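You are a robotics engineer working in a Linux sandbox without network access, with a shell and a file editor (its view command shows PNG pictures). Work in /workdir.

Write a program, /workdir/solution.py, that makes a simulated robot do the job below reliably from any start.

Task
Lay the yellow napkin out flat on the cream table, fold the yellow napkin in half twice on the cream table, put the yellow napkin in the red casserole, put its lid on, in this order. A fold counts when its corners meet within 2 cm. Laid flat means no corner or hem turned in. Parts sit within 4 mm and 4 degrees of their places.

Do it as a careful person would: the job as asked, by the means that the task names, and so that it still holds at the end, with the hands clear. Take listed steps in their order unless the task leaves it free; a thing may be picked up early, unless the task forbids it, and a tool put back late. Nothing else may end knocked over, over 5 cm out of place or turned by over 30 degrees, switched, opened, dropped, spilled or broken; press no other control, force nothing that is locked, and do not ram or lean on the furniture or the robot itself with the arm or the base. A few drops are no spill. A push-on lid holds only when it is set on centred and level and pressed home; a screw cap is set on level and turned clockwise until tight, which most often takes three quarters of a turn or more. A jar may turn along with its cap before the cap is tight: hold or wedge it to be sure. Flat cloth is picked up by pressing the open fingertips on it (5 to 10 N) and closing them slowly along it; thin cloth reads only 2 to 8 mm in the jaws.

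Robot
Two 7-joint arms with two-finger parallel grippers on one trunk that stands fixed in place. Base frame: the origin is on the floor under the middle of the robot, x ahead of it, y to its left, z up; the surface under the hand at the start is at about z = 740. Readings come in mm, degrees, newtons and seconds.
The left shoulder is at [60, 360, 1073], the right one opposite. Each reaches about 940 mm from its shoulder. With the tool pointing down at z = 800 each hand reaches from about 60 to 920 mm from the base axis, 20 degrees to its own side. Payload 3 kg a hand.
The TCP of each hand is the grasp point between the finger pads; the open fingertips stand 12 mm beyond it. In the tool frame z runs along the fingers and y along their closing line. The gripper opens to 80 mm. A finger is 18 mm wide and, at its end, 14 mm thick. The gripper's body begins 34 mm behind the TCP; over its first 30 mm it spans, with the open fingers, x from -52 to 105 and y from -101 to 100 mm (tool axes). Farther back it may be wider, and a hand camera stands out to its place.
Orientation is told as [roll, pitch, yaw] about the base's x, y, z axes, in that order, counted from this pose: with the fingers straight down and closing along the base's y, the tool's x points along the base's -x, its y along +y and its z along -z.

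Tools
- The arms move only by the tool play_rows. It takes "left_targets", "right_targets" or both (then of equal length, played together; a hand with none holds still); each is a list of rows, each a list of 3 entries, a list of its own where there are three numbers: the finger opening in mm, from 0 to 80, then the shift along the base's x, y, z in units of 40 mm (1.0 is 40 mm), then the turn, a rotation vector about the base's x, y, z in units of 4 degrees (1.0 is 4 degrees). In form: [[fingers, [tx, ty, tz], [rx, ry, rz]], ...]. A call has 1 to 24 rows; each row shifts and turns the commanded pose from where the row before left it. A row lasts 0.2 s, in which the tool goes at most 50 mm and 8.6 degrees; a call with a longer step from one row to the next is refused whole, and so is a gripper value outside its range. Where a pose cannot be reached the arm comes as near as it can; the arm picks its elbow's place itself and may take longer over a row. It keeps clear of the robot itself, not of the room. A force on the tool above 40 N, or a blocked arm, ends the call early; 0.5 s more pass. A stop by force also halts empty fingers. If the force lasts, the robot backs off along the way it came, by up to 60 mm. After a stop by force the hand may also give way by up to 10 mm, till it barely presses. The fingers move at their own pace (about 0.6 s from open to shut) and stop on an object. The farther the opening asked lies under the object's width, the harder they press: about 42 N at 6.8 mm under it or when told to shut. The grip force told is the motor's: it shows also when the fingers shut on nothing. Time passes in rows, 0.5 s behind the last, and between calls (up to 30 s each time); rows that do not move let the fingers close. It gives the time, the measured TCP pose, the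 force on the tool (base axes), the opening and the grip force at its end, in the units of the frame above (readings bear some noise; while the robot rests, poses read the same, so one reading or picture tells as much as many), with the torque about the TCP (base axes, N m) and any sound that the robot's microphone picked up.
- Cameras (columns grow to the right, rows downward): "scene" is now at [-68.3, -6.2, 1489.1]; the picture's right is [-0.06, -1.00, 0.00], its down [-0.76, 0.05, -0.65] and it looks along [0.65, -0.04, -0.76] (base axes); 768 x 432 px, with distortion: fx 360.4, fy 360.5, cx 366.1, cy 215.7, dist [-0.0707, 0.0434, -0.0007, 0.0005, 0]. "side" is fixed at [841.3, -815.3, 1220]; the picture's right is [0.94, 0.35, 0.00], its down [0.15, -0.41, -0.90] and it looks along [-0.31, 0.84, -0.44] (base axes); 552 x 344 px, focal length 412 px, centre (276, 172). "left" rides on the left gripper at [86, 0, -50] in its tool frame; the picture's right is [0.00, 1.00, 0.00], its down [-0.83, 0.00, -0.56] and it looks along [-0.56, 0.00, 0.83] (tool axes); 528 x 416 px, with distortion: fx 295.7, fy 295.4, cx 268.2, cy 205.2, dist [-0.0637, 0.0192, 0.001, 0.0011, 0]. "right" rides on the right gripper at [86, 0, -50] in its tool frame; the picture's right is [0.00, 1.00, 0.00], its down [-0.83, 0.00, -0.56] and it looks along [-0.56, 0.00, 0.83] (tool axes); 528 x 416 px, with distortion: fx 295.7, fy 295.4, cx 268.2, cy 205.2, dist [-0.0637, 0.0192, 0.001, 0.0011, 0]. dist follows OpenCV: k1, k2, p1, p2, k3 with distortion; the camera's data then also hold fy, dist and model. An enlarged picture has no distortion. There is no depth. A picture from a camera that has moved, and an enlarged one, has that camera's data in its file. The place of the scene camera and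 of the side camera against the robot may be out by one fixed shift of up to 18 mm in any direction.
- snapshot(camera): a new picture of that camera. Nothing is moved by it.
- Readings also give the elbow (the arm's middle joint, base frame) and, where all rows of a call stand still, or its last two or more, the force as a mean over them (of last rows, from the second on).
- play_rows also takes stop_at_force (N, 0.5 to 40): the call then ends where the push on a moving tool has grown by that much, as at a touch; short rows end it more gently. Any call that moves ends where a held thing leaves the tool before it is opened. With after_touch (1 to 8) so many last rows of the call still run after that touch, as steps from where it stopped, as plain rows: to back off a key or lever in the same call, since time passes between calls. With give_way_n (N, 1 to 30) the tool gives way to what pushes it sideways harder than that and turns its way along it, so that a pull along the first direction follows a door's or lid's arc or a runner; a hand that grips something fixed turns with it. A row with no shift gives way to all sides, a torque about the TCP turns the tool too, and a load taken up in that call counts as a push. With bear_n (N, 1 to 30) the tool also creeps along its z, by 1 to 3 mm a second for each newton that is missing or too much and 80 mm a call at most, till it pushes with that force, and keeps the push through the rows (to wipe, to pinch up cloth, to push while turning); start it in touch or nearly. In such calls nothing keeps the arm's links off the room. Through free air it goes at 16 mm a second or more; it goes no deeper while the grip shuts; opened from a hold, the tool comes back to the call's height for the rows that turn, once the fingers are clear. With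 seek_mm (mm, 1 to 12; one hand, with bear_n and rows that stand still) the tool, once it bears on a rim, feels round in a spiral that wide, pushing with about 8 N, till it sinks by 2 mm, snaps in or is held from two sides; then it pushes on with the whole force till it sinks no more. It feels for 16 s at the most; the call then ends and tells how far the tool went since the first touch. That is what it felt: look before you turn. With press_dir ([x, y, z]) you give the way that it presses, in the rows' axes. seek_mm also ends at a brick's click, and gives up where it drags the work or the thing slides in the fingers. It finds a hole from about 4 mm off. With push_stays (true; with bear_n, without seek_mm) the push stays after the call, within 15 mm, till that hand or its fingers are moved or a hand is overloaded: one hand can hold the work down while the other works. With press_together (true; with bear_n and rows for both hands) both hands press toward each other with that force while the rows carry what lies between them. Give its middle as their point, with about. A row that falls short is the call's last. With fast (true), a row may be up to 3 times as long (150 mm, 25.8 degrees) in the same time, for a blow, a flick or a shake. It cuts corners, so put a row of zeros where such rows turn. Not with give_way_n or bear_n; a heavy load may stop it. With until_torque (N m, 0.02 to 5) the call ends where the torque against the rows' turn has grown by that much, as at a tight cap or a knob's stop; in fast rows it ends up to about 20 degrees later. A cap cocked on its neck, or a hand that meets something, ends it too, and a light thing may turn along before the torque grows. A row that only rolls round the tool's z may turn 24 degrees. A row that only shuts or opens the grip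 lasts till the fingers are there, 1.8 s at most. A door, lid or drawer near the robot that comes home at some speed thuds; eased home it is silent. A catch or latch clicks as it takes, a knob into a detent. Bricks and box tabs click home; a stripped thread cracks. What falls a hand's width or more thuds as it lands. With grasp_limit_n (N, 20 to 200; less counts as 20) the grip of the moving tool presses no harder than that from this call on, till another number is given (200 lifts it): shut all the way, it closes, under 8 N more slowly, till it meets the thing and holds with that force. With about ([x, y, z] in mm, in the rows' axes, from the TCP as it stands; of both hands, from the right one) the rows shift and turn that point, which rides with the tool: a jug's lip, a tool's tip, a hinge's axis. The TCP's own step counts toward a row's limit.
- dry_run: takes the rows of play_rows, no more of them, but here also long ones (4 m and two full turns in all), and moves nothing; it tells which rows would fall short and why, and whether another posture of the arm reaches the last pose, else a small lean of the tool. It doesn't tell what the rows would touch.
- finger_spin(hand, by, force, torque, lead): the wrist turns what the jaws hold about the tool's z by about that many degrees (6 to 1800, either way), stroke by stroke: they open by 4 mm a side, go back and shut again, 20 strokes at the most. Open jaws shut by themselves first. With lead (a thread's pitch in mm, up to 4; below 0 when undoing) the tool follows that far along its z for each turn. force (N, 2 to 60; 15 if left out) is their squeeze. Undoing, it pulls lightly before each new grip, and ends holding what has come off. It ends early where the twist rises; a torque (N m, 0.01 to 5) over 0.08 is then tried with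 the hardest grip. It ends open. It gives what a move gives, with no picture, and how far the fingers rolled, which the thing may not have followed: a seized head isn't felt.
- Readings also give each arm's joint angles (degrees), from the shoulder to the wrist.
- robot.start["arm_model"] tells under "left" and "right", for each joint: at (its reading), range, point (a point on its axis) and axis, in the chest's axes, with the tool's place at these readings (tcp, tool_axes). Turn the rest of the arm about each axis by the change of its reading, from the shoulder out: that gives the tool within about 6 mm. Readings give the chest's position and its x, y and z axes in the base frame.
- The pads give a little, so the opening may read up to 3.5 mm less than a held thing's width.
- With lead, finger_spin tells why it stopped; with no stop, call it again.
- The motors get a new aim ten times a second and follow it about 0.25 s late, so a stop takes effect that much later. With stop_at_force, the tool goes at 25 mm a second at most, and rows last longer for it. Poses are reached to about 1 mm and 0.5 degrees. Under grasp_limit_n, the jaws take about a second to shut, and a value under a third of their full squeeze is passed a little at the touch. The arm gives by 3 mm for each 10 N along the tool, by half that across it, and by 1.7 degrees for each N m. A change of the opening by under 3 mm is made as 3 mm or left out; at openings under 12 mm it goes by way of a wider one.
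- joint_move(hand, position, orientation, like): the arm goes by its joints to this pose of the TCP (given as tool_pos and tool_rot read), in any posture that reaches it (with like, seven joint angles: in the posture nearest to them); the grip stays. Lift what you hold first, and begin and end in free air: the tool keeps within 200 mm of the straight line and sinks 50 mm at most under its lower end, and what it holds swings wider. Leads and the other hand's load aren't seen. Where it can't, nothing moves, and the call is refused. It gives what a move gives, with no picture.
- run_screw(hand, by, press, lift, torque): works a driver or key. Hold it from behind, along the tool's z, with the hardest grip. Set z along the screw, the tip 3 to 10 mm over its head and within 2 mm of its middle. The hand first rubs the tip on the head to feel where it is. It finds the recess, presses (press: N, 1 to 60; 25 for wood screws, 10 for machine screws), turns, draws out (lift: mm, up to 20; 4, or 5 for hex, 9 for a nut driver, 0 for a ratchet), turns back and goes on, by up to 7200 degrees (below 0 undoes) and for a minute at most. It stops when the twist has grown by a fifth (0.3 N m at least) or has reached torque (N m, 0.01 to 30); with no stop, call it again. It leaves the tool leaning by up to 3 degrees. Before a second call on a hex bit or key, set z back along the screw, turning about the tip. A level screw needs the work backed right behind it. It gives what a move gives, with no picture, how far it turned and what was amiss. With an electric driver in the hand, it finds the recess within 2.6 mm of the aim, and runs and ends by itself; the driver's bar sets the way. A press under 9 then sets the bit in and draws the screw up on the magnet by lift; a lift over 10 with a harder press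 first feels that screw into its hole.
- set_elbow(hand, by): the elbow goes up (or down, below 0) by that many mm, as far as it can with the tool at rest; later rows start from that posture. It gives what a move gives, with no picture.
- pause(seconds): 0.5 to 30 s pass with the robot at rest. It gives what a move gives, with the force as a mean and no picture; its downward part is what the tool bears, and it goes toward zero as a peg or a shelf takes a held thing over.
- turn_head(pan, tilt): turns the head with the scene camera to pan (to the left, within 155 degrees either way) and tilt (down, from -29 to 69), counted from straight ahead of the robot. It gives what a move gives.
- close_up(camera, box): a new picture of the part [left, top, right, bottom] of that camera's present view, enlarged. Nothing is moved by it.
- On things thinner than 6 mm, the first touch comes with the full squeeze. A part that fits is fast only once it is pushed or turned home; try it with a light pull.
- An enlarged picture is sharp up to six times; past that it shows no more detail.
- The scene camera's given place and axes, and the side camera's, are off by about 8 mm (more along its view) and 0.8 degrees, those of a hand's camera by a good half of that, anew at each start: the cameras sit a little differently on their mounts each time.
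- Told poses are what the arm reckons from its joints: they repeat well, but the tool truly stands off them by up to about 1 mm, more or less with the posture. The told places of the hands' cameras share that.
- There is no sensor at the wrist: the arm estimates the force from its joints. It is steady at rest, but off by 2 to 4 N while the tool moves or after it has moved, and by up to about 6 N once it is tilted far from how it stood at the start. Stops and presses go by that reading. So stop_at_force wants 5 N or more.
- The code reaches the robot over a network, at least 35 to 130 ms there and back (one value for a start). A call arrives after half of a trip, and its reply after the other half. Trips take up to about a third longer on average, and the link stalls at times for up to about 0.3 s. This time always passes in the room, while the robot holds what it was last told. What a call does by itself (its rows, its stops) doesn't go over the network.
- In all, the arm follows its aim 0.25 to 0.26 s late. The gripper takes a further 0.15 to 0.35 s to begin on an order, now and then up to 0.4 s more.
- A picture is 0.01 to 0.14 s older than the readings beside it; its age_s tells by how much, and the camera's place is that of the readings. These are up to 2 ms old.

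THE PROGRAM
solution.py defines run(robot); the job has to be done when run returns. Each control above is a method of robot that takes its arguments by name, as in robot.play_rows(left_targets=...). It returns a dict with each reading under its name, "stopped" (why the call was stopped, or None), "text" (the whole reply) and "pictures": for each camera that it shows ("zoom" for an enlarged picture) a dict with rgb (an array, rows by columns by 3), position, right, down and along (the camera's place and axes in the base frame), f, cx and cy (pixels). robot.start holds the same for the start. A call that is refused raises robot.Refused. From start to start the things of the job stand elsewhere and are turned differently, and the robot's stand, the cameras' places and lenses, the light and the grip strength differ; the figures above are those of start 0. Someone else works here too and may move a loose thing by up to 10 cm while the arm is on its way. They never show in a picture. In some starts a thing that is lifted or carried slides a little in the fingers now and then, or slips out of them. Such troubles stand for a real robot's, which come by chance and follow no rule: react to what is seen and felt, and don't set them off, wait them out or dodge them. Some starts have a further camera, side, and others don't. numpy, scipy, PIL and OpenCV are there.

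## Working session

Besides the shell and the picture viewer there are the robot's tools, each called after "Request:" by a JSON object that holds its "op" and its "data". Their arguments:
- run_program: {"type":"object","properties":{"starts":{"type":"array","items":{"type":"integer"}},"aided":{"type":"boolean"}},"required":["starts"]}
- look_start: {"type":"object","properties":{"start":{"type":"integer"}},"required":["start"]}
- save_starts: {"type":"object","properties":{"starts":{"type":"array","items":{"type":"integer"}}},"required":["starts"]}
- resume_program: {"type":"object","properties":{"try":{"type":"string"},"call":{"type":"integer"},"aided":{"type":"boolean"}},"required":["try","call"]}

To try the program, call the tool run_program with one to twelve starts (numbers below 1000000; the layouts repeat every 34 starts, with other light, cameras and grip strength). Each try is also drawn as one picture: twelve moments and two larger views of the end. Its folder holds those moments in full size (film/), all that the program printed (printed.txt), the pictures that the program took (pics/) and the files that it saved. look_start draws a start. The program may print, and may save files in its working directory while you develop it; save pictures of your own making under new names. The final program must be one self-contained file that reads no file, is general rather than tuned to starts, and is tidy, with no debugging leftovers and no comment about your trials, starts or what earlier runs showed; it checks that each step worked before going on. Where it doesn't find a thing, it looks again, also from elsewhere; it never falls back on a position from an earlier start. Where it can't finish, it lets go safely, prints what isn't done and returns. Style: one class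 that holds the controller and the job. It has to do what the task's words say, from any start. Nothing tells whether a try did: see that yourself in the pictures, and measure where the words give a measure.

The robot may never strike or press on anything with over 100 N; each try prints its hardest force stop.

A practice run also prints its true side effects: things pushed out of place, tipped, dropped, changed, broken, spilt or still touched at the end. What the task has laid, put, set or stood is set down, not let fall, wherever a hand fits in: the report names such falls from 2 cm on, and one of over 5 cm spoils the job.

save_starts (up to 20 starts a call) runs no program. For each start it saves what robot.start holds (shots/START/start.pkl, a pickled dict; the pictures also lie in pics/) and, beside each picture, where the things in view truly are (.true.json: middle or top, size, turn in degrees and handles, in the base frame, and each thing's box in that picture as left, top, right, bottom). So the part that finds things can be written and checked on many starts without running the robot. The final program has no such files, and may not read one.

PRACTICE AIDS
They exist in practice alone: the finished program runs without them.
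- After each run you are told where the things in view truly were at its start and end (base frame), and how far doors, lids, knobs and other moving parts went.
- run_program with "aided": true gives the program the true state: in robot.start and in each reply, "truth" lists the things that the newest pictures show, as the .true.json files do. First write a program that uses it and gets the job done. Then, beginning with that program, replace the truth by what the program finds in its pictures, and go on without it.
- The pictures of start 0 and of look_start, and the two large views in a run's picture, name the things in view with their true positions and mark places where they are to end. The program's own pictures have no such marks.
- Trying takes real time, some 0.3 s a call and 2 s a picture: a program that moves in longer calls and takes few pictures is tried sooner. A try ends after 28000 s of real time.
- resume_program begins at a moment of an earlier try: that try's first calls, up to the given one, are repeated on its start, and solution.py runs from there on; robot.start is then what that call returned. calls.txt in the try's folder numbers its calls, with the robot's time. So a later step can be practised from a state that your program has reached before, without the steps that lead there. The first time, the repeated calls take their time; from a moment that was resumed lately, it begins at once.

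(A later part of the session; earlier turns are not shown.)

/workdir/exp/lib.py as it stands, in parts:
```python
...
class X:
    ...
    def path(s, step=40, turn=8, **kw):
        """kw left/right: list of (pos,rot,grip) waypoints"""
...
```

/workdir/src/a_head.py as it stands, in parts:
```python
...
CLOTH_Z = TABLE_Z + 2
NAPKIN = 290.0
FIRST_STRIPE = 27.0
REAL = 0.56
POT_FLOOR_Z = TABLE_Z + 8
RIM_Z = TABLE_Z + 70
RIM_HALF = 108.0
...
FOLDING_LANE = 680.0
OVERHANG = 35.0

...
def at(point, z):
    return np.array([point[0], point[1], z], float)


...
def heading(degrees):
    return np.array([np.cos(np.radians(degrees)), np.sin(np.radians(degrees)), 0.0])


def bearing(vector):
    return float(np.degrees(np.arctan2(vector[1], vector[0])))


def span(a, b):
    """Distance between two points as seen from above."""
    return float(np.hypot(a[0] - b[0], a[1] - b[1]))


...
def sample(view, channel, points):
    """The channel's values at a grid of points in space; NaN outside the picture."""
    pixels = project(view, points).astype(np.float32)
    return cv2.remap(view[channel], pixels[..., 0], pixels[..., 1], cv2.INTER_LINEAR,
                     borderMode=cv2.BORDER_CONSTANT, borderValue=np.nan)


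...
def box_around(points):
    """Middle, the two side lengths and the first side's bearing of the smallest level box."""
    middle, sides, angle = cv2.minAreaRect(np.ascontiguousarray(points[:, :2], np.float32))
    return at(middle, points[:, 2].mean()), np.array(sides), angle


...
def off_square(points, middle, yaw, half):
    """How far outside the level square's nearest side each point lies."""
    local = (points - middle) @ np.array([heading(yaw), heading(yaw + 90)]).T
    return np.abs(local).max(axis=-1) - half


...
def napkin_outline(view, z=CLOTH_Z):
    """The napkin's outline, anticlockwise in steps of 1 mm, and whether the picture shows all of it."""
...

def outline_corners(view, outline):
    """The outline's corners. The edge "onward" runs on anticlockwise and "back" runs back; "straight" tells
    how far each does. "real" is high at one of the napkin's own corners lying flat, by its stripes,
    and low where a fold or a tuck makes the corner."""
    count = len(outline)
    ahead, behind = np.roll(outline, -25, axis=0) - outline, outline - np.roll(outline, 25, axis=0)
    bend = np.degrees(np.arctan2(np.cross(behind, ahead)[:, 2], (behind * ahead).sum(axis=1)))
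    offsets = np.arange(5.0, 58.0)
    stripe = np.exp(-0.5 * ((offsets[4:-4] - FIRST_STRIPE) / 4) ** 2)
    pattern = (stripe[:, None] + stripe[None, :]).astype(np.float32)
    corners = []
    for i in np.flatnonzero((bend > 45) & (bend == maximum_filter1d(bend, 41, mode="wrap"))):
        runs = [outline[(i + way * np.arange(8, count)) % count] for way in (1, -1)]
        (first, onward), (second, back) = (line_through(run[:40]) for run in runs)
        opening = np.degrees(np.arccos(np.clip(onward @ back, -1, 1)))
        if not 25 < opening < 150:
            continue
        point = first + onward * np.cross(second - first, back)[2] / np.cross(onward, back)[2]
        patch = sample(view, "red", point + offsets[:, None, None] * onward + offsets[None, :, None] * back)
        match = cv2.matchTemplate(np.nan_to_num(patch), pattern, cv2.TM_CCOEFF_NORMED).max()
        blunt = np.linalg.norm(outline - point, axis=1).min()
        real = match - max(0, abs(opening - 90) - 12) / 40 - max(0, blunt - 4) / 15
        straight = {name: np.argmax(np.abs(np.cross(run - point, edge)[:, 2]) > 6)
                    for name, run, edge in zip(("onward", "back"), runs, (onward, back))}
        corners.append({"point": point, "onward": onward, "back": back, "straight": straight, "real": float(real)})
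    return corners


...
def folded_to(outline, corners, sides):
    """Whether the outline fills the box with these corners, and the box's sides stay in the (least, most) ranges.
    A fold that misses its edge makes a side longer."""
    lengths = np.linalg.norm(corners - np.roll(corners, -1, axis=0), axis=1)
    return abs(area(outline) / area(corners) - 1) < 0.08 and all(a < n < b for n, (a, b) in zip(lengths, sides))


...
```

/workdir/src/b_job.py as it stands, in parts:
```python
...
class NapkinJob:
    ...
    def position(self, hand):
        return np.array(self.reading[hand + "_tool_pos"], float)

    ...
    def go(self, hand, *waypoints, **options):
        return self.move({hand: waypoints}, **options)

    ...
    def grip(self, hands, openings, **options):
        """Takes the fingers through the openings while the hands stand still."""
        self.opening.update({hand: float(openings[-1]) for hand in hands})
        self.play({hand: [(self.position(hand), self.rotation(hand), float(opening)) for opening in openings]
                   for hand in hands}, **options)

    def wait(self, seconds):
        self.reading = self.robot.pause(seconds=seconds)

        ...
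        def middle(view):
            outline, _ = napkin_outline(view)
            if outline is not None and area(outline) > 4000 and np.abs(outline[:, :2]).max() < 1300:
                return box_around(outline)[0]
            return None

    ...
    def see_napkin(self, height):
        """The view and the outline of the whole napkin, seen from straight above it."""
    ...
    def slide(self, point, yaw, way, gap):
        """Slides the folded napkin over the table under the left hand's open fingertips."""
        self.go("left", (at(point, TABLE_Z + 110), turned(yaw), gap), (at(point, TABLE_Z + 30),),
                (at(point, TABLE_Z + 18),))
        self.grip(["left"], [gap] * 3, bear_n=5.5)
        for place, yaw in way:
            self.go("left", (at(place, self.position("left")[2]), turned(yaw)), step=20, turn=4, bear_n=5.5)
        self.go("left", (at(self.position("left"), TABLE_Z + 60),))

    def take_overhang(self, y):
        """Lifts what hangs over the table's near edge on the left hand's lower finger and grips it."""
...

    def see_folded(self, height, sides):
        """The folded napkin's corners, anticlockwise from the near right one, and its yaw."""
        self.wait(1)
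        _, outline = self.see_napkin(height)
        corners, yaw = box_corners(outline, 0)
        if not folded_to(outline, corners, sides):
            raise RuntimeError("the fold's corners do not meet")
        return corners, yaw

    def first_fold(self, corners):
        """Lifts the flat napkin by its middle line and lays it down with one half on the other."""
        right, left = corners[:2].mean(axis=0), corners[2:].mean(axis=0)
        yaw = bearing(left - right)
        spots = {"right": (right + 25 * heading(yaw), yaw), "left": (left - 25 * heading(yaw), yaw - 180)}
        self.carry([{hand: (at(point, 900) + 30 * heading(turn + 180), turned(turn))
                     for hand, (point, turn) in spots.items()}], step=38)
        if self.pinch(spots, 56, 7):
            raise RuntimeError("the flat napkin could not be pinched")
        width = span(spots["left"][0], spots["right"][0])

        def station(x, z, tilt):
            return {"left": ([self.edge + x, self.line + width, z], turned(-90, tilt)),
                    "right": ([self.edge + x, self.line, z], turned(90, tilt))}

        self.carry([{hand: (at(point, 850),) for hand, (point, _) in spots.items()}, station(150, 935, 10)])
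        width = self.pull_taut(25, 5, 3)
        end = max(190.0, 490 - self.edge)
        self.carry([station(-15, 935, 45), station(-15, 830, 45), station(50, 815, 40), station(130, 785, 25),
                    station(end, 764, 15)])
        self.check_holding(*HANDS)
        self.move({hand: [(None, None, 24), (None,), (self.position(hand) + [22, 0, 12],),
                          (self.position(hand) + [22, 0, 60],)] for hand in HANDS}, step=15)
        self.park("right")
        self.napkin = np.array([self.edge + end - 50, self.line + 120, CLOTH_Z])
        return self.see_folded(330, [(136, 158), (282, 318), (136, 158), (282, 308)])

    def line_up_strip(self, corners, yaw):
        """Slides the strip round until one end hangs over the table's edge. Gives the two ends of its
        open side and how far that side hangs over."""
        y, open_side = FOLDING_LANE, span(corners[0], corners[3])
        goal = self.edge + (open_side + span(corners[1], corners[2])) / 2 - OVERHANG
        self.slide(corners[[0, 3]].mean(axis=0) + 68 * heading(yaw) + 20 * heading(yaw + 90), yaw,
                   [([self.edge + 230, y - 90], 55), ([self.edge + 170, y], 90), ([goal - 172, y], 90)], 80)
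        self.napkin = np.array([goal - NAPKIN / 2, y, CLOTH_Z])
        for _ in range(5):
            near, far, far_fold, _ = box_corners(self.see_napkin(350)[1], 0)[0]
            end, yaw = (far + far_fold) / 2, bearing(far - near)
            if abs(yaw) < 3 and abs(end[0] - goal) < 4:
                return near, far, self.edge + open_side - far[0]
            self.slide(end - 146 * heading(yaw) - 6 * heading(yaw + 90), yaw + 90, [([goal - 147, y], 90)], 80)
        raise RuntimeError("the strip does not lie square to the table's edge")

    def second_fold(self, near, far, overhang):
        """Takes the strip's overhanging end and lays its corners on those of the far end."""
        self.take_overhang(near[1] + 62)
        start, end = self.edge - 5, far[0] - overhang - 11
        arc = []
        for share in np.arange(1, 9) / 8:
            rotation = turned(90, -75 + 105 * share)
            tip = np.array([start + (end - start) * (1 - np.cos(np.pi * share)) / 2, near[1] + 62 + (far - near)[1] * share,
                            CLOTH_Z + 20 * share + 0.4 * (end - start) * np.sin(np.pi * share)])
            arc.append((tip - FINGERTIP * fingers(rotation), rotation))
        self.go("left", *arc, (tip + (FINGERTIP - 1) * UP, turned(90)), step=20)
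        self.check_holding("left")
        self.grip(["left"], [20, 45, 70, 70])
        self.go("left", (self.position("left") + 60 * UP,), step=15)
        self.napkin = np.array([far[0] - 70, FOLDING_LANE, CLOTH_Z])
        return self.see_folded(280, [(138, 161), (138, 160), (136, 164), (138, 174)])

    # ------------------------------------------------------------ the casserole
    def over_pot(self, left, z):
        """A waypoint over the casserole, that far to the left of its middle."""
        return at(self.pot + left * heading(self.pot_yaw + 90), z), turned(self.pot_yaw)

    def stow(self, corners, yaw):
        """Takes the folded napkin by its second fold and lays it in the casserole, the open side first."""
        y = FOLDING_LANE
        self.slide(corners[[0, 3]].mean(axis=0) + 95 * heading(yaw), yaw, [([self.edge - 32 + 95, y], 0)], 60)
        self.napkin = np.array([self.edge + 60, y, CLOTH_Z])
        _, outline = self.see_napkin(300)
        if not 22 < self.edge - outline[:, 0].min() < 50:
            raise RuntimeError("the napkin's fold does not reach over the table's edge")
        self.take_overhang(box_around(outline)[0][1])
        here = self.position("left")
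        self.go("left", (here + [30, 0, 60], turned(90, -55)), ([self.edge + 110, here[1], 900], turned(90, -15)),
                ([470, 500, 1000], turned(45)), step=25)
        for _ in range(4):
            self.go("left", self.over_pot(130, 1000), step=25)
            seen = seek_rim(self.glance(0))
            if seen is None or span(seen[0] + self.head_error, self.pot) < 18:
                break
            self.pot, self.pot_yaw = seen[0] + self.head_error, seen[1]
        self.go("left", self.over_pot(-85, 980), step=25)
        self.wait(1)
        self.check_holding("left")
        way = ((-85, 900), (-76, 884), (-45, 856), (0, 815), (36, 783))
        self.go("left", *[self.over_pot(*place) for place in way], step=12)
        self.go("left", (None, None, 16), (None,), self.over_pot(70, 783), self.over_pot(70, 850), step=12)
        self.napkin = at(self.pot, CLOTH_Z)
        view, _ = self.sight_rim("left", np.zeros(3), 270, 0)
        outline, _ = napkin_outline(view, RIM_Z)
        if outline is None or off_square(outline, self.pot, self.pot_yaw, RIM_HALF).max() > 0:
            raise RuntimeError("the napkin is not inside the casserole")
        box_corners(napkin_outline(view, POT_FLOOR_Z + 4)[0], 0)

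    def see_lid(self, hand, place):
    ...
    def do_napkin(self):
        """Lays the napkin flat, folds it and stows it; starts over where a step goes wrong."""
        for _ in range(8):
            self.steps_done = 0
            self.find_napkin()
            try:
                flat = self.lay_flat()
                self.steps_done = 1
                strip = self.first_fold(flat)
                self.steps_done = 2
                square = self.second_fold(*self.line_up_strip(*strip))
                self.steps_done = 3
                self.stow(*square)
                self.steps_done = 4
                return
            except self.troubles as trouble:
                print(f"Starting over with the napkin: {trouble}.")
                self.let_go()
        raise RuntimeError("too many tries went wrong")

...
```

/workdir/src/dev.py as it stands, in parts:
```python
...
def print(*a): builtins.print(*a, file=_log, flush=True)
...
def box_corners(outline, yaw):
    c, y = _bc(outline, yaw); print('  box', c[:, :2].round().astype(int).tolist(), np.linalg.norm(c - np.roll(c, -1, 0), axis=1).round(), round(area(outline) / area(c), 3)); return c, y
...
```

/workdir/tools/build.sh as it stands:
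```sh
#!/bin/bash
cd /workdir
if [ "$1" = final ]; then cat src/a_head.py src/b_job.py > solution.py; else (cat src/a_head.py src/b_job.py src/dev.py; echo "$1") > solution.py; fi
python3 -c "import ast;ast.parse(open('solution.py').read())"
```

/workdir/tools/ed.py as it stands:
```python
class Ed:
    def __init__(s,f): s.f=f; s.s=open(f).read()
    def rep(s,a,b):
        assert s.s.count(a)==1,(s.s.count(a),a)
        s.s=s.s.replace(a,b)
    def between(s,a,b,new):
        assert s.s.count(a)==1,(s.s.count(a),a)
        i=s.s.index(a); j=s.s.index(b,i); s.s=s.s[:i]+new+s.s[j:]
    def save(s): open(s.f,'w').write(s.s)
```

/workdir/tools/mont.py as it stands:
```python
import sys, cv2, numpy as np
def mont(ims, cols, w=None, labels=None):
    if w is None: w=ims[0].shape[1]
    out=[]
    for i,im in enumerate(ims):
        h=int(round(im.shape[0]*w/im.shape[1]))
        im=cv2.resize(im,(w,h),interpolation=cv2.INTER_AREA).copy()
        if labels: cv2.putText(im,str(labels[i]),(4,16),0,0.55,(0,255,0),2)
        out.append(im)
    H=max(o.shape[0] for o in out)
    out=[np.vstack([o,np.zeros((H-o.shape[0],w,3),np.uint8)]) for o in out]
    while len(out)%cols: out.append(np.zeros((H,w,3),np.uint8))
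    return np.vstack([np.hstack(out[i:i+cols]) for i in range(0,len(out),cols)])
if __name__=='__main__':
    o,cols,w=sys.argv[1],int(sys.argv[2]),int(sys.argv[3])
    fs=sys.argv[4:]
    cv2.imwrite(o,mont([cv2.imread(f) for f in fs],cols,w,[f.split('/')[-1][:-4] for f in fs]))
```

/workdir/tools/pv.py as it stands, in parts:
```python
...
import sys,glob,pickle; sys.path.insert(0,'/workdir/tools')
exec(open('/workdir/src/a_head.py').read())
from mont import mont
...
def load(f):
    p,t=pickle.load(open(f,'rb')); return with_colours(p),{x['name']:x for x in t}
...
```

```bash
cd /workdir; cat > exp/topc.py <<'E'
import sys,glob; sys.path.insert(0,'/workdir/tools')
from pv import *
def top_corner(view, corner, onward, back):
    offsets = np.arange(-8.0, 63.0)
    stripe = np.exp(-0.5 * (np.arange(-12, 13) / 3.5) ** 2)
    pattern = (stripe[:, None] + stripe[None, :]).astype(np.float32)
    patch = sample(view, "red", corner + offsets[:, None, None] * onward + offsets[None, :, None] * back)
    match = cv2.matchTemplate(np.nan_to_num(patch), pattern, cv2.TM_CCOEFF_NORMED)
    i, j = np.unravel_index(match.argmax(), match.shape)
    return corner + (offsets[i + 12] - FIRST_STRIPE) * onward + (offsets[j + 12] - FIRST_STRIPE) * back, match.max()
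for f in sorted(glob.glob('/workdir/runs/*/v*_second_fold_left.pkl'))[-60:]:
    v,t=load(f)
    if 'yellow napkin' not in t: continue
    oc=np.array(t['yellow napkin']['own_corners'],float); D=np.linalg.norm(oc[:,None]-oc[None],axis=2).max()
    o,w=napkin_outline(v); c,y=box_corners(o,0)
    p,m=top_corner(v,at(c[1],747),heading(y+90),heading(y+180))
    top=oc[np.argmax(oc[:,2])]
    print(f.split('/')[-2], 'D %2d'%D, 'm %.2f'%m, 'top-box',(p-c[1])[:2], 'oc-top',(oc-p)[:,:2].round().astype(int).tolist(), np.linalg.norm(c-np.roll(c,-1,0),axis=1).round())
E
python3 exp/topc.py
```

```text
071_start104 D 294 m 0.91 top-box [-10.4  10.8] oc-top [[9, -5], [6, -12], [-281, 35], [-282, 39]] [303. 147. 308. 148.]
071_start104 D 293 m 0.94 top-box [-10.4   9.6] oc-top [[7, -4], [5, -11], [-268, 9], [-286, 10]] [299. 149. 280. 147.]
071_start104 D 281 m 0.94 top-box [-10.8   9.2] oc-top [[7, -3], [5, -10], [-256, -4], [-272, 0]] [265. 149. 263. 148.]
073_start110 D 304 m 0.90 top-box [-14.1   9.9] oc-top [[-137, 308], [-134, 296], [-130, 4], [-134, 10]] [146. 308. 151. 312.]
073_start110 D 294 m 0.95 top-box [-5.  0.] oc-top [[-295, -2], [-296, 4], [-2, 3], [-8, -1]] [289. 146. 296. 148.]
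073_start110 D 284 m 0.95 top-box [-4. -1.] oc-top [[-278, -5], [-285, 1], [-3, 2], [-8, -1]] [270. 146. 272. 145.]
084_start114 D 298 m 0.94 top-box [-11.   6.] oc-top [[-136, 301], [-138, 5], [-138, 9], [-134, 303]] [151. 306. 144. 298.]
084_start114 D 292 m 0.95 top-box [0.1 7. ] oc-top [[-291, 1], [0, -4], [-5, -5], [-291, 4]] [282. 151. 299. 147.]
084_start115 D 296 m 0.94 top-box [-11.    5.9] oc-top [[-132, 303], [-140, 7], [-137, 7], [-135, 300]] [150. 304. 145. 300.]
084_start115 D 294 m 0.95 top-box [1.1 6. ] oc-top [[-295, 2], [-2, -8], [-1, -5], [-293, 1]] [291. 151. 302. 145.]
084_start115 D 291 m 0.95 top-box [0.9 6. ] oc-top [[-292, -3], [-2, -8], [-1, -6], [-290, -4]] [287. 151. 293. 146.]
084_start116 D 296 m 0.94 top-box [-9.  6.] oc-top [[-138, 301], [-139, 5], [-138, 10], [-139, 299]] [149. 305. 148. 296.]
084_start116 D 295 m 0.93 top-box [1. 6.] oc-top [[-295, -4], [0, -4], [-4, -4], [-293, -4]] [294. 147. 300. 151.]
084_start116 D 292 m 0.94 top-box [2. 6.] oc-top [[-292, -4], [0, -5], [-5, -4], [-290, -4]] [287. 147. 294. 149.]
084_start117 D 295 m 0.92 top-box [-10.    5.9] oc-top [[-135, 300], [-137, 5], [-136, 7], [-137, 299]] [148. 305. 147. 297.]
084_start117 D 295 m 0.93 top-box [0.8 5.9] oc-top [[-294, 38], [-2, -5], [-3, -4], [-294, 37]] [300. 148. 307. 151.]
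084_start117 D 286 m 0.96 top-box [0. 7.] oc-top [[-287, 2], [-1, -5], [-2, -4], [-287, 1]] [284. 151. 307. 149.]
084_start118 D 295 m 0.94 top-box [-11.1   5.8] oc-top [[-136, 297], [-135, 5], [-138, 9], [-138, 300]] [150. 304. 146. 297.]
084_start118 D 295 m 0.95 top-box [0.5 6. ] oc-top [[-294, 26], [-4, -2], [-6, -4], [-298, 24]] [297. 152. 305. 150.]
084_start118 D 283 m 0.95 top-box [1. 7.] oc-top [[-284, 2], [-4, -3], [-5, -6], [-286, 0]] [267. 153. 284. 147.]
089_start119 D 297 m 0.94 top-box [-0.4  6.1] oc-top [[-295, 27], [0, -4], [-3, -1], [-295, 28]] [294. 149. 307. 145.]
089_start119 D 288 m 0.94 top-box [-1.  7.] oc-top [[-289, -1], [-2, -4], [-6, -1], [-285, 1]] [270. 152. 278. 145.]
089_start119 D 12 m 0.94 top-box [-12.9  -2.7] oc-top [[12, 3], [10, 8], [3, 11], [8, 5]] [156. 152. 145. 162.]
089_start119 D 294 m 0.93 top-box [-12.4   8.9] oc-top [[7, -7], [-2, -7], [-285, 21], [-283, 15]] [289. 149. 287. 147.]
089_start119 D 282 m 0.93 top-box [-13.   9.] oc-top [[6, -7], [-3, -7], [-263, -3], [-275, -7]] [271. 149. 253. 146.]
089_start119 D 31 m 0.93 top-box [-2.  -1.1] oc-top [[-22, -1], [-30, 0], [-2, 6], [1, 0]] [162. 142. 174. 159.]
089_start120 D 286 m 0.95 top-box [-17.    3.3] oc-top [[14, -4], [5, -3], [-271, 3], [-268, 0]] [277. 148. 264. 147.]
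089_start120 D 278 m 0.95 top-box [-17.   3.] oc-top [[14, -3], [5, -3], [-262, 0], [-259, -2]] [268. 149. 257. 146.]
089_start120 D 43 m 0.94 top-box [-7.5  7.5] oc-top [[-22, -8], [-30, -9], [10, 8], [-7, -9]] [162. 158. 118. 159.]
089_start120 D 293 m 0.95 top-box [-17.6   4.8] oc-top [[14, -5], [5, -1], [-276, 29], [-277, 27]] [296. 150. 296. 147.]
089_start120 D 270 m 0.96 top-box [-17.    2.9] oc-top [[14, -3], [4, 0], [-254, 1], [-251, -2]] [267. 150. 255. 145.]
089_start120 D 27 m 0.94 top-box [-5.9  9. ] oc-top [[-17, -4], [-23, -2], [4, -2], [-6, -9]] [161. 149. 174. 153.]
092_start120 D 64 m 0.91 top-box [-11.    1.8] oc-top [[-2, -5], [-10, -5], [-1, -4], [-62, 0]] [151. 148. 131. 155.]
093_start120 D 17 m 0.93 top-box [-11.   -1.2] oc-top [[9, 2], [4, -1], [-1, 0], [2, 3]] [156. 151. 141. 164.]
093_start122 D  7 m 0.92 top-box [-16.1  -2.4] oc-top [[16, 6], [14, 5], [9, 6], [9, 5]] [155. 153. 154. 162.]
093_start123 D  9 m 0.94 top-box [-11.1  -1.6] oc-top [[13, 1], [12, 4], [5, 6], [10, 3]] [154. 151. 150. 161.]
093_start124 D  4 m 0.94 top-box [-9.   0.2] oc-top [[8, 3], [8, 2], [4, 1], [7, 1]] [155. 152. 150. 161.]
095_start101 D 13 m 0.94 top-box [-6.9  7.1] oc-top [[-3, -4], [-9, -2], [4, -2], [-3, -8]] [151. 150. 156. 156.]
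095_start104 D 11 m 0.92 top-box [-6.5 10.3] oc-top [[4, -3], [0, -2], [4, -1], [-4, -9]] [149. 155. 152. 155.]
095_start113 D 13 m 0.91 top-box [-10.3  11.6] oc-top [[-1, -2], [-7, -2], [6, -1], [-4, -9]] [156. 155. 155. 157.]
095_start116 D 20 m 0.93 top-box [-7.  8.] oc-top [[-6, -5], [-14, -5], [6, 1], [-3, -8]] [151. 152. 156. 156.]
097_start127 D 25 m 0.92 top-box [-2.9  6.1] oc-top [[-8, -2], [-14, 2], [10, 11], [-5, -6]] [151. 146. 161. 153.]
097_start129 D 12 m 0.94 top-box [-3.8  7.1] oc-top [[-6, -3], [-11, 0], [1, 1], [-3, -8]] [152. 145. 161. 154.]
097_start130 D 19 m 0.94 top-box [-5.  8.] oc-top [[-8, -6], [-16, -4], [3, 2], [-2, -9]] [152. 152. 159. 156.]
097_start132 D  8 m 0.93 top-box [-0.8  7. ] oc-top [[-4, -2], [-7, -2], [0, 0], [-2, -8]] [150. 152. 156. 157.]
097_start135 D 15 m 0.95 top-box [-12.1   8.9] oc-top [[-1, -6], [-7, -6], [7, 0], [-2, -8]] [156. 154. 152. 154.]
097_start137 D 13 m 0.94 top-box [-5.9  8.1] oc-top [[-4, 0], [-9, 1], [4, -1], [-3, -8]] [152. 151. 158. 153.]
100_start138 D  8 m 0.93 top-box [-4.  9.] oc-top [[4, -5], [0, -4], [1, -1], [-2, -9]] [148. 154. 154. 155.]
100_start139 D  9 m 0.92 top-box [-6.4  9.7] oc-top [[6, -7], [4, -6], [-1, -3], [-3, -10]] [148. 153. 155. 155.]
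100_start140 D 24 m 0.91 top-box [-20.7   6.9] oc-top [[18, 1], [14, 1], [9, 0], [-4, -9]] [157. 155. 155. 155.]
100_start141 D  8 m 0.94 top-box [-1.9  6. ] oc-top [[2, -7], [-2, -4], [-3, -1], [-2, -8]] [138. 148. 159. 160.]
100_start141 D 16 m 0.95 top-box [-9.1  3.7] oc-top [[7, -1], [9, 11], [1, 3], [0, -2]] [155. 158. 153. 153.]
100_start142 D  9 m 0.93 top-box [-2.8  8.1] oc-top [[-3, -2], [-6, 0], [1, 1], [-2, -8]] [139. 149. 159. 157.]
100_start143 D 10 m 0.94 top-box [-7.4  9.7] oc-top [[6, -6], [4, -6], [1, -1], [-4, -9]] [149. 154. 152. 154.]
100_start144 D 16 m 0.94 top-box [-9.9 11.1] oc-top [[9, 2], [3, 4], [7, 0], [-4, -7]] [150. 157. 152. 155.]
100_start145 D 10 m 0.92 top-box [-4.  9.] oc-top [[6, -3], [-1, 0], [2, -1], [-2, -9]] [145. 154. 154. 153.]
100_start146 D  8 m 0.93 top-box [-8.3 10.8] oc-top [[5, -6], [4, -6], [0, 0], [-3, -8]] [149. 155. 154. 154.]
100_start147 D 11 m 0.93 top-box [-6.1  8.9] oc-top [[5, -7], [0, -5], [3, 1], [-2, -9]] [148. 154. 154. 156.]
100_start148 D  9 m 0.94 top-box [-4.2  8.9] oc-top [[3, -4], [-2, -4], [0, -1], [-4, -9]] [147. 155. 155. 154.]
100_start149 D  8 m 0.94 top-box [-6.5  9.7] oc-top [[5, -6], [3, -6], [-1, 0], [-3, -8]] [149. 155. 153. 154.]
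```

```bash
cd /workdir; ls runs/100_start138 | head -50 | tr '\n' ' '; sed -n 100,124p runs/100_start138/calls.txt | cut -c1-260; grep -n "line_up\|first_fold" runs/100_start138/log.txt | cut -c1-100;  python3 tools/pv.py 4 230 runs/100_start138/v2[1-4]*.pkl runs/100_start140/v2[1-4]*.pkl runs/097_start132/v2[1-4]*.pkl
```

```text
calls.txt film film.png log.txt pics printed.txt solution.py v01_search_scene.pkl v10_search_scene.pkl v11_survey_left.pkl v12_search_scene.pkl v13_pick_up_right.pkl v14_take_hanging_tip_left.pkl v15_take_hanging_tip_left.pkl v16_take_hanging_tip_left.pkl v17_lay_triangle_left.pkl v18_spread_scene.pkl v19_draw_in_left.pkl v20_lay_flat_left.pkl v21_first_fold_left.pkl v22_line_up_strip_left.pkl v23_line_up_strip_left.pkl v24_line_up_strip_left.pkl v25_second_fold_left.pkl v26_stow_left.pkl v27_stow_scene.pkl v28_inpot_left.pkl 100 228.4 s pause
101 231.9 s play_rows
102 232.0 s snapshot
103 234.4 s play_rows
104 235.5 s play_rows
105 238.9 s play_rows
106 241.2 s play_rows
107 242.6 s play_rows
108 243.5 s play_rows
109 247.5 s play_rows
110 247.5 s snapshot
111 251.3 s play_rows
112 252.4 s play_rows
113 253.6 s play_rows
114 254.6 s play_rows
115 258.6 s play_rows
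116 258.6 s snapshot
117 262.4 s play_rows
118 263.5 s play_rows
119 264.7 s play_rows
120 265.6 s play_rows
121 269.6 s play_rows
122 269.6 s snapshot
123 275.0 s play_rows
124 276.9 s play_rows
22:  pic 21 call 102 first_fold open 0.52 top 755 pair 7 all 298 oc [[362, 251, 741], [364, 256, 742
24:first_fold 102 232   q [10, 2, -14, 126, -2, 78, -3] [-3, -28, -14, 148, -8, 60, -11]
25:  pic 22 call 110 line_up_strip open 0.53 top 755 pair 7 all 300 oc [[527, 566, 741], [522, 569, 
27:  pic 23 call 116 line_up_strip open 0.53 top 754 pair 6 all 298 oc [[525, 567, 741], [521, 570, 
29:  pic 24 call 122 line_up_strip open 0.52 top 755 pair 8 all 292 oc [[521, 612, 741], [516, 614, 
```

View /workdir/view/m0.png

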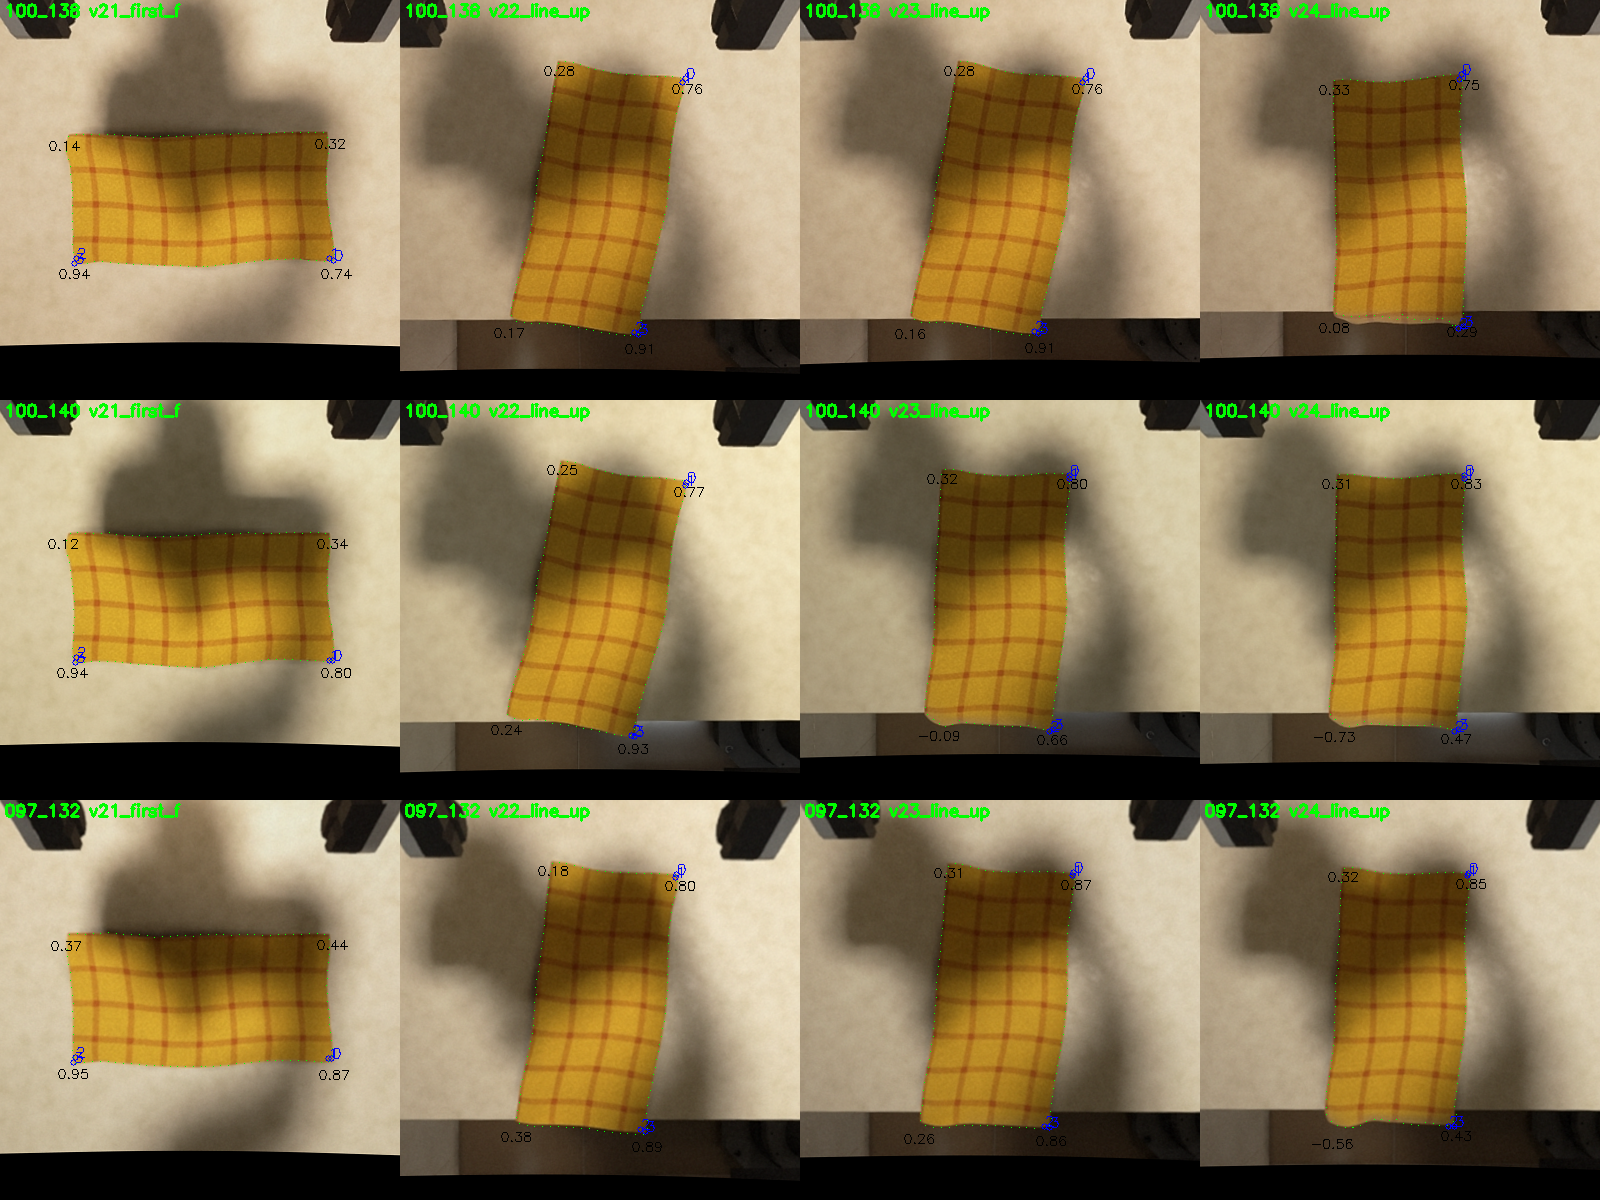

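```bash
cd /workdir; python3 - <<'E'
import sys; sys.path.insert(0,'tools')
from ed import Ed
e=Ed('src/a_head.py')
e.rep('''def outline_corners(view, outline):
''','''def stripe_corner(view, point, onward, back, reach):
    """Where, within reach of the point, the uppermost layer's corner lies by the crossing of its
    first two stripes, which run along the given edges; and how well the stripes match, up to 1."""
    across = np.arange(-18.0, 19.0)
    stripe = np.exp(-0.5 * (across / 4) ** 2).astype(np.float32)
    offsets = FIRST_STRIPE + np.arange(-18.0 - reach, 19.0 + reach)
    patch = sample(view, "red", point + offsets[:, None, None] * onward + offsets[None, :, None] * back)
    match = cv2.matchTemplate(np.nan_to_num(patch), stripe[:, None] + stripe[None, :], cv2.TM_CCOEFF_NORMED)
    i, j = np.unravel_index(match.argmax(), match.shape)
    return point + (i - reach) * onward + (j - reach) * back, float(match.max())


def outline_corners(view, outline):
''')
e.save()
E
cat > exp/cmp_real.py <<'E'
import sys,glob; sys.path.insert(0,'/workdir/tools')
from pv import *
import random
fs=sorted(glob.glob('/workdir/runs/09*/v*_lay_flat_left.pkl')+glob.glob('/workdir/runs/09*/v*_lay_triangle_left.pkl')+glob.glob('/workdir/runs/09*/v*_pick_up_*.pkl'))
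random.seed(1); random.shuffle(fs)
print(len(fs))
d=[]
for f in fs[:80]:
    v,t=load(f); o,w=napkin_outline(v)
    if o is None: continue
    for c in outline_corners(v,o):
        p=c['point']; offsets = np.arange(5.0, 58.0)
        stripe = np.exp(-0.5 * ((offsets[4:-4] - FIRST_STRIPE) / 4) ** 2)
        pattern = (stripe[:, None] + stripe[None, :]).astype(np.float32)
        patch = sample(v, "red", p + offsets[:, None, None] * c['onward'] + offsets[None, :, None] * c['back'])
        m0 = cv2.matchTemplate(np.nan_to_num(patch), pattern, cv2.TM_CCOEFF_NORMED).max()
        d.append((m0,stripe_corner(v,p,c['onward'],c['back'],4)[1],c['real']))
d=np.array(d); np.set_printoptions(precision=2)
print(len(d),np.percentile(d[:,1]-d[:,0],[0,5,50,95,100]))
print(d[(d[:,2]>REAL)!=(d[:,2]+d[:,1]-d[:,0]>REAL)])
E
python3 exp/cmp_real.py
```

```text
200
292 [-0.19 -0.1   0.01  0.16  0.29]
[[0.36 0.56 0.36]
 [0.82 0.86 0.53]
 [0.65 0.75 0.46]
 [0.63 0.58 0.58]
 [0.82 0.86 0.53]]
```

```bash
cd /workdir; python3 - <<'E'
import sys; sys.path.insert(0,'tools')
from ed import Ed
e=Ed('src/a_head.py')
e.between('''    across = np.arange(-18.0, 19.0)
''','''    patch = sample(view, "red", point + offsets[:, None, None] * onward + offsets[None, :, None] * back)
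    match = cv2.matchTemplate(np.nan_to_num(patch), stripe''','''    offsets = np.arange(9.0 - reach, 54.0 + reach)
    stripe = np.exp(-0.5 * ((offsets[reach:-reach] - FIRST_STRIPE) / 4) ** 2).astype(np.float32)
''')
e.rep('''    offsets = np.arange(5.0, 58.0)
    stripe = np.exp(-0.5 * ((offsets[4:-4] - FIRST_STRIPE) / 4) ** 2)
    pattern = (stripe[:, None] + stripe[None, :]).astype(np.float32)
''','')
e.rep('''        patch = sample(view, "red", point + offsets[:, None, None] * onward + offsets[None, :, None] * back)
        match = cv2.matchTemplate(np.nan_to_num(patch), pattern, cv2.TM_CCOEFF_NORMED).max()
''','''        _, match = stripe_corner(view, point, onward, back, 4)
''')
e.rep('''"straight": straight, "real": float(real)})''','''"straight": straight, "real": real})''')
e.save()
E
python3 exp/cmp_real.py
cat > exp/topc.py <<'E'
import sys,glob; sys.path.insert(0,'/workdir/tools')
from pv import *
for f in sorted(glob.glob('/workdir/runs/09[3-9]*/v*_second_fold_left.pkl')+glob.glob('/workdir/runs/1*/v*_second_fold_left.pkl')):
    v,t=load(f)
    if 'yellow napkin' not in t: continue
    oc=np.array(t['yellow napkin']['own_corners'],float); D=np.linalg.norm(oc[:,None]-oc[None],axis=2).max()
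    o,w=napkin_outline(v); c,y=box_corners(o,0)
    p,m=stripe_corner(v,c[1],heading(y+90),heading(y+180),24)
    print(f.split('/')[-2], 'D %2d'%D, 'm %.2f'%m, 'top-box',(p-c[1])[:2], 'oc-top',(oc-p)[:,:2].round().astype(int).tolist(), np.linalg.norm(c-np.roll(c,-1,0),axis=1).round())
E
python3 exp/topc.py
```

```text
200
292 [-0. -0.  0.  0.  0.]
[]
093_start120 D 17 m 0.89 top-box [-11.   -2.2] oc-top [[9, 3], [4, 0], [-1, 1], [2, 4]] [156. 151. 141. 164.]
093_start122 D  7 m 0.86 top-box [-16.1  -2.4] oc-top [[16, 6], [14, 5], [9, 6], [9, 5]] [155. 153. 154. 162.]
093_start123 D  9 m 0.90 top-box [-11.1  -1.6] oc-top [[13, 1], [12, 4], [5, 6], [10, 3]] [154. 151. 150. 161.]
093_start124 D  4 m 0.91 top-box [-9.  -0.8] oc-top [[8, 4], [8, 3], [4, 2], [7, 2]] [155. 152. 150. 161.]
095_start101 D 13 m 0.90 top-box [-5.9  6.1] oc-top [[-4, -3], [-10, -1], [3, -1], [-4, -7]] [151. 150. 156. 156.]
095_start104 D 11 m 0.83 top-box [-6.5 10.3] oc-top [[4, -3], [0, -2], [4, -1], [-4, -9]] [149. 155. 152. 155.]
095_start113 D 13 m 0.83 top-box [-9.3 11.6] oc-top [[-2, -2], [-8, -2], [5, -1], [-5, -9]] [156. 155. 155. 157.]
095_start116 D 20 m 0.86 top-box [-6.  7.] oc-top [[-7, -4], [-15, -4], [5, 2], [-4, -7]] [151. 152. 156. 156.]
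097_start127 D 25 m 0.85 top-box [-1.9  5. ] oc-top [[-9, -1], [-15, 3], [9, 12], [-6, -5]] [151. 146. 161. 153.]
097_start129 D 12 m 0.91 top-box [-2.8  7.1] oc-top [[-7, -3], [-12, 0], [0, 1], [-4, -8]] [152. 145. 161. 154.]
097_start130 D 19 m 0.91 top-box [-4.  8.] oc-top [[-9, -6], [-17, -4], [2, 2], [-3, -9]] [152. 152. 159. 156.]
097_start132 D  8 m 0.88 top-box [-0.8  7. ] oc-top [[-4, -2], [-7, -2], [0, 0], [-2, -8]] [150. 152. 156. 157.]
097_start135 D 15 m 0.91 top-box [-12.1   8.9] oc-top [[-1, -6], [-7, -6], [7, 0], [-2, -8]] [156. 154. 152. 154.]
097_start137 D 13 m 0.88 top-box [-4.9  7.1] oc-top [[-5, 1], [-10, 2], [3, 0], [-4, -7]] [152. 151. 158. 153.]
100_start138 D  8 m 0.88 top-box [-4.  9.] oc-top [[4, -5], [0, -4], [1, -1], [-2, -9]] [148. 154. 154. 155.]
100_start139 D  9 m 0.86 top-box [-5.4  8.8] oc-top [[5, -6], [3, -5], [-2, -2], [-4, -9]] [148. 153. 155. 155.]
100_start140 D 24 m 0.85 top-box [-20.7   6.9] oc-top [[18, 1], [14, 1], [9, 0], [-4, -9]] [157. 155. 155. 155.]
100_start141 D  8 m 0.90 top-box [-0.9  6. ] oc-top [[1, -7], [-3, -4], [-4, -1], [-3, -8]] [138. 148. 159. 160.]
100_start141 D 16 m 0.94 top-box [-8.1  3.7] oc-top [[6, -1], [8, 11], [0, 3], [-1, -2]] [155. 158. 153. 153.]
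100_start142 D  9 m 0.90 top-box [-1.8  7.1] oc-top [[-4, -1], [-7, 1], [0, 2], [-3, -7]] [139. 149. 159. 157.]
100_start143 D 10 m 0.89 top-box [-6.4  9.7] oc-top [[5, -7], [3, -7], [0, -2], [-5, -10]] [149. 154. 152. 154.]
100_start144 D 16 m 0.88 top-box [-8.9 11.1] oc-top [[8, 2], [2, 4], [6, 0], [-5, -7]] [150. 157. 152. 155.]
100_start145 D 10 m 0.88 top-box [-3.  9.] oc-top [[5, -3], [-2, 0], [1, -1], [-3, -9]] [145. 154. 154. 153.]
100_start146 D  8 m 0.89 top-box [-7.2  9.8] oc-top [[4, -5], [3, -5], [-1, 1], [-4, -7]] [149. 155. 154. 154.]
100_start147 D 11 m 0.89 top-box [-5.1  8.9] oc-top [[4, -7], [-1, -5], [2, 1], [-3, -9]] [148. 154. 154. 156.]
100_start148 D  9 m 0.91 top-box [-4.2  8.9] oc-top [[3, -4], [-2, -4], [0, -1], [-4, -9]] [147. 155. 155. 154.]
100_start149 D  8 m 0.88 top-box [-6.5  9.7] oc-top [[5, -6], [3, -6], [-1, 0], [-3, -8]] [149. 155. 153. 154.]
```

```bash
cd /workdir; python3 - <<'E'
import sys; sys.path.insert(0,'tools')
from ed import Ed
e=Ed('src/b_job.py')
e.rep('''        self.grip(["left"], [gap] * 3, bear_n=5.5)
''','''        self.grip(["left"], [gap] * 3, bear_n=7.5)
''')
e.rep("step=20, turn=4, bear_n=5.5)","step=20, turn=4, bear_n=7.5)")
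e.between('''    def see_folded(self''','''    def first_fold(self''','''    def see_folded(self, height, sides, meetings):
        """The folded napkin's corners, anticlockwise from the near right one, and its yaw.
        The meetings number those of its corners at which the napkin's own have to meet."""
        self.wait(1)
        view, outline = self.see_napkin(height)
        corners, yaw = box_corners(outline, 0)
        tops = [stripe_corner(view, corners[k], heading(yaw + 90 * k), heading(yaw + 90 * k + 90), 24)[0]
                for k in meetings]
        print('  tops', [round(span(top, corners[k])) for k, top in zip(meetings, tops)])
        if not folded_to(outline, corners, sides) or max(map(span, tops, corners[meetings])) > 19:
            raise RuntimeError("the fold's corners do not meet")
        return corners, yaw

''')
e.rep('''        right, left = corners[:2].mean(axis=0), corners[2:].mean(axis=0)
''','''        right, left = (ends.mean(axis=0) + [2.5, 0, 0] for ends in (corners[:2], corners[2:]))
''')
e.rep("[(136, 158), (282, 318), (136, 158), (282, 308)])","[(136, 158), (282, 318), (136, 158), (282, 308)], [0, 3])")
e.between('''        y, open_side = FOLDING_LANE''','''    def second_fold''','''        y, open_side = FOLDING_LANE, span(corners[0], corners[3])
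        goal = self.edge + open_side - OVERHANG
        self.slide(corners[[0, 3]].mean(axis=0) + 68 * heading(yaw) + 20 * heading(yaw + 90), yaw,
                   [([self.edge + 230, y - 90], 55), ([self.edge + 170, y], 90), ([goal - 174, y], 90)], 80)
        self.napkin = np.array([goal - NAPKIN / 2, y, CLOTH_Z])
        for _ in range(6):
            near, far, _, _ = box_corners(self.see_napkin(350)[1], 0)[0]
            yaw = bearing(far - near)
            if abs(yaw) < 2.5 and abs(far[0] - goal) < 4:
                return near, far, self.edge + open_side - far[0]
            self.slide(far - 148 * heading(yaw) + 68 * heading(yaw + 90), yaw + 90, [([goal - 149, y], 90)], 80)
        raise RuntimeError("the strip does not lie square to the table's edge")

''')
e.rep('''        return self.see_folded(280, [(138, 161), (138, 160), (136, 164), (138, 174)])
''','''        corners, yaw = self.see_folded(280, [(132, 156), (138, 161), (136, 164), (138, 174)], [1])
        if span(corners[1], far) > 14:
            raise RuntimeError("the upper half reaches past the lower one")
        return corners, yaw
''')
e.between('''    def stow(self''','''        here = self.position("left")
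        self.go("left", (here + [30, 0, 60]''','''    def line_up_square(self, corners, yaw):
        """Slides the folded napkin until its second fold reaches over the table's edge; gives that fold's middle."""
        goal = self.edge - 30
        fold = corners[[1, 2]].mean(axis=0) - 152 * heading(yaw)
        self.napkin = np.array([goal + 90, FOLDING_LANE, CLOTH_Z])
        for _ in range(4):
            self.slide(fold + 95 * heading(yaw), yaw, [([goal + 95, FOLDING_LANE], 0)], 60)
            _, outline = self.see_napkin(300)
            corners, yaw = box_corners(outline, 0)
            fold = corners[[0, 3]].mean(axis=0)
            print('  overhang', self.edge - fold[0], self.edge - outline[:, 0].min(), yaw)
            if abs(fold[0] - goal) < 5 and abs(yaw) < 6:
                return fold
        raise RuntimeError("the napkin's fold does not lie along the table's edge")

    def stow(self, fold):
        """Takes the folded napkin by its second fold and lays it in the casserole, the open side first."""
        self.take_overhang(fold[1])
''')
e.rep('''        way = ((-85, 900), (-76, 884), (-45, 856), (0, 815), (36, 783))
''','''        way = ((-93, 900), (-84, 885), (-46, 864), (-2, 830), (24, 800), (36, 783))
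''')
e.rep("self.over_pot(-85, 980)","self.over_pot(-82, 980)")
e.rep("self.over_pot(70, 783), self.over_pot(70, 850)","self.over_pot(67, 783), self.over_pot(67, 850)")
e.rep('''        outline, _ = napkin_outline(view, RIM_Z)
        if outline is None or off_square(outline, self.pot, self.pot_yaw, RIM_HALF).max() > 0:
            raise RuntimeError("the napkin is not inside the casserole")
        box_corners(napkin_outline(view, POT_FLOOR_Z + 4)[0], 0)
''','''        outline, _ = napkin_outline(view, POT_FLOOR_Z + 4)
        if outline is None or off_square(outline, self.pot, self.pot_yaw, RIM_HALF).max() > 0:
            raise RuntimeError("the napkin is not inside the casserole")
        if not folded_to(outline, box_corners(outline, self.pot_yaw)[0], [(135, 167)] * 4):
            raise RuntimeError("the napkin has not stayed folded")
''')
e.rep("self.stow(*square)","self.stow(self.line_up_square(*square))")
e.save()
e=Ed('src/a_head.py')
e.rep("OVERHANG = 35.0","OVERHANG = 32.5")
e.save()
E
tools/build.sh 'def DEV(job):
    job.survey(); job.do_napkin()'
cat > exp/t2.py <<'E'
import sys,glob; sys.path.insert(0,'/workdir/tools')
from pv import *
for f in sorted(glob.glob('/workdir/runs/09[5-9]*/v*_first_fold_left.pkl')+glob.glob('/workdir/runs/1*/v*_first_fold_left.pkl')):
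    v,t=load(f)
    if 'yellow napkin' not in t: continue
    oc=np.array(t['yellow napkin']['own_corners'],float); D=np.sort(np.linalg.norm(oc[:,None]-oc[None],axis=2),1)[:,1].max()
    o,w=napkin_outline(v); c,y=box_corners(o,0)
    print(f.split('/')[-2], 'D %2d'%D, [(stripe_corner(v,c[k],heading(y+90*k),heading(y+90*k+90),24)[0]-c[k])[:2] for k in (0,3)])
for f in sorted(glob.glob('/workdir/runs/100*/v*_stow_left.pkl')):
    v,t=load(f); o,w=napkin_outline(v); c,y=box_corners(o,0); edge=253.5 if '149' not in f else 304
    print(f.split('/')[-2], round(edge-c[[0,3],0].mean()), round(edge-o[:,0].min()), round(y,1), round(c[[1,2],0].mean()-c[[0,3],0].mean()), c[[0,3],1].mean()-box_around(o)[0][1])
E
python3 exp/t2.py
```

```text
095_start101 D  7 [array([ 1.9, 13. ]), array([-2., -0.])]
095_start103 D  6 [array([ 1.9, 12. ]), array([-1.,  1.])]
095_start104 D  6 [array([ 0., 12.]), array([-2.,  2.])]
095_start113 D  6 [array([ 0.1, 12. ]), array([-3.,  0.])]
095_start115 D  7 [array([0., 9.]), array([-3.,  1.])]
095_start116 D 10 [array([ 1.1, 13. ]), array([-1.,  2.])]
097_start127 D  8 [array([ 1.1, 11. ]), array([-3.,  2.])]
097_start129 D  6 [array([ 2.1, 11. ]), array([-1.,  2.])]
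097_start130 D  8 [array([-0.2, 12. ]), array([-2.,  2.])]
097_start132 D  6 [array([0.1, 9. ]), array([-2.,  2.])]
097_start135 D  6 [array([ 1., 12.]), array([-2.,  2.])]
097_start137 D  5 [array([ 0.9, 11. ]), array([-2.,  1.])]
100_start138 D  6 [array([ 0.9, 11. ]), array([-3.,  2.])]
100_start139 D  7 [array([ 2., 10.]), array([-1.,  2.])]
100_start140 D  7 [array([-0., 11.]), array([-2., -0.])]
100_start141 D  7 [array([ 1., 10.]), array([-2.,  2.])]
100_start141 D 15 [array([ 8., 13.]), array([ 7., -3.])]
100_start141 D  8 [array([8., 7.]), array([10.,  0.])]
100_start142 D  7 [array([ 2.9, 11. ]), array([-1., -0.])]
100_start143 D  6 [array([-1., 10.]), array([-2.,  2.])]
100_start144 D  6 [array([ 2., 12.]), array([-2., -0.])]
100_start145 D  9 [array([ 4., 14.]), array([-1.,  2.])]
100_start146 D  6 [array([0., 8.]), array([-1.,  1.])]
100_start147 D  6 [array([ 1., 13.]), array([-2.,  3.])]
100_start148 D  7 [array([ 1.1, 11. ]), array([-2.,  2.])]
100_start149 D  6 [array([0., 9.]), array([-2.,  2.])]
100_start138 30 35 0.2 149 -1.201473903746546
100_start139 31 33 -0.9 150 0.3872804395575713
100_start140 28 32 -2.5 155 0.5654624861110733
100_start141 29 31 0.9 152 -3.4252073906639
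100_start142 28 30 -1.2 144 -1.5792519628823811
100_start143 31 35 -2.6 150 0.4793512459673366
100_start144 30 35 -3.0 151 1.180652211145798
100_start145 30 35 -0.4 148 -1.5684788944674892
100_start146 29 31 -0.3 150 -0.29192002522518123
100_start147 30 33 -0.2 150 -1.1877472416783803
100_start148 30 35 -0.1 150 -1.042204950250948
100_start149 28 32 -2.2 147 2.3171613472793524
```

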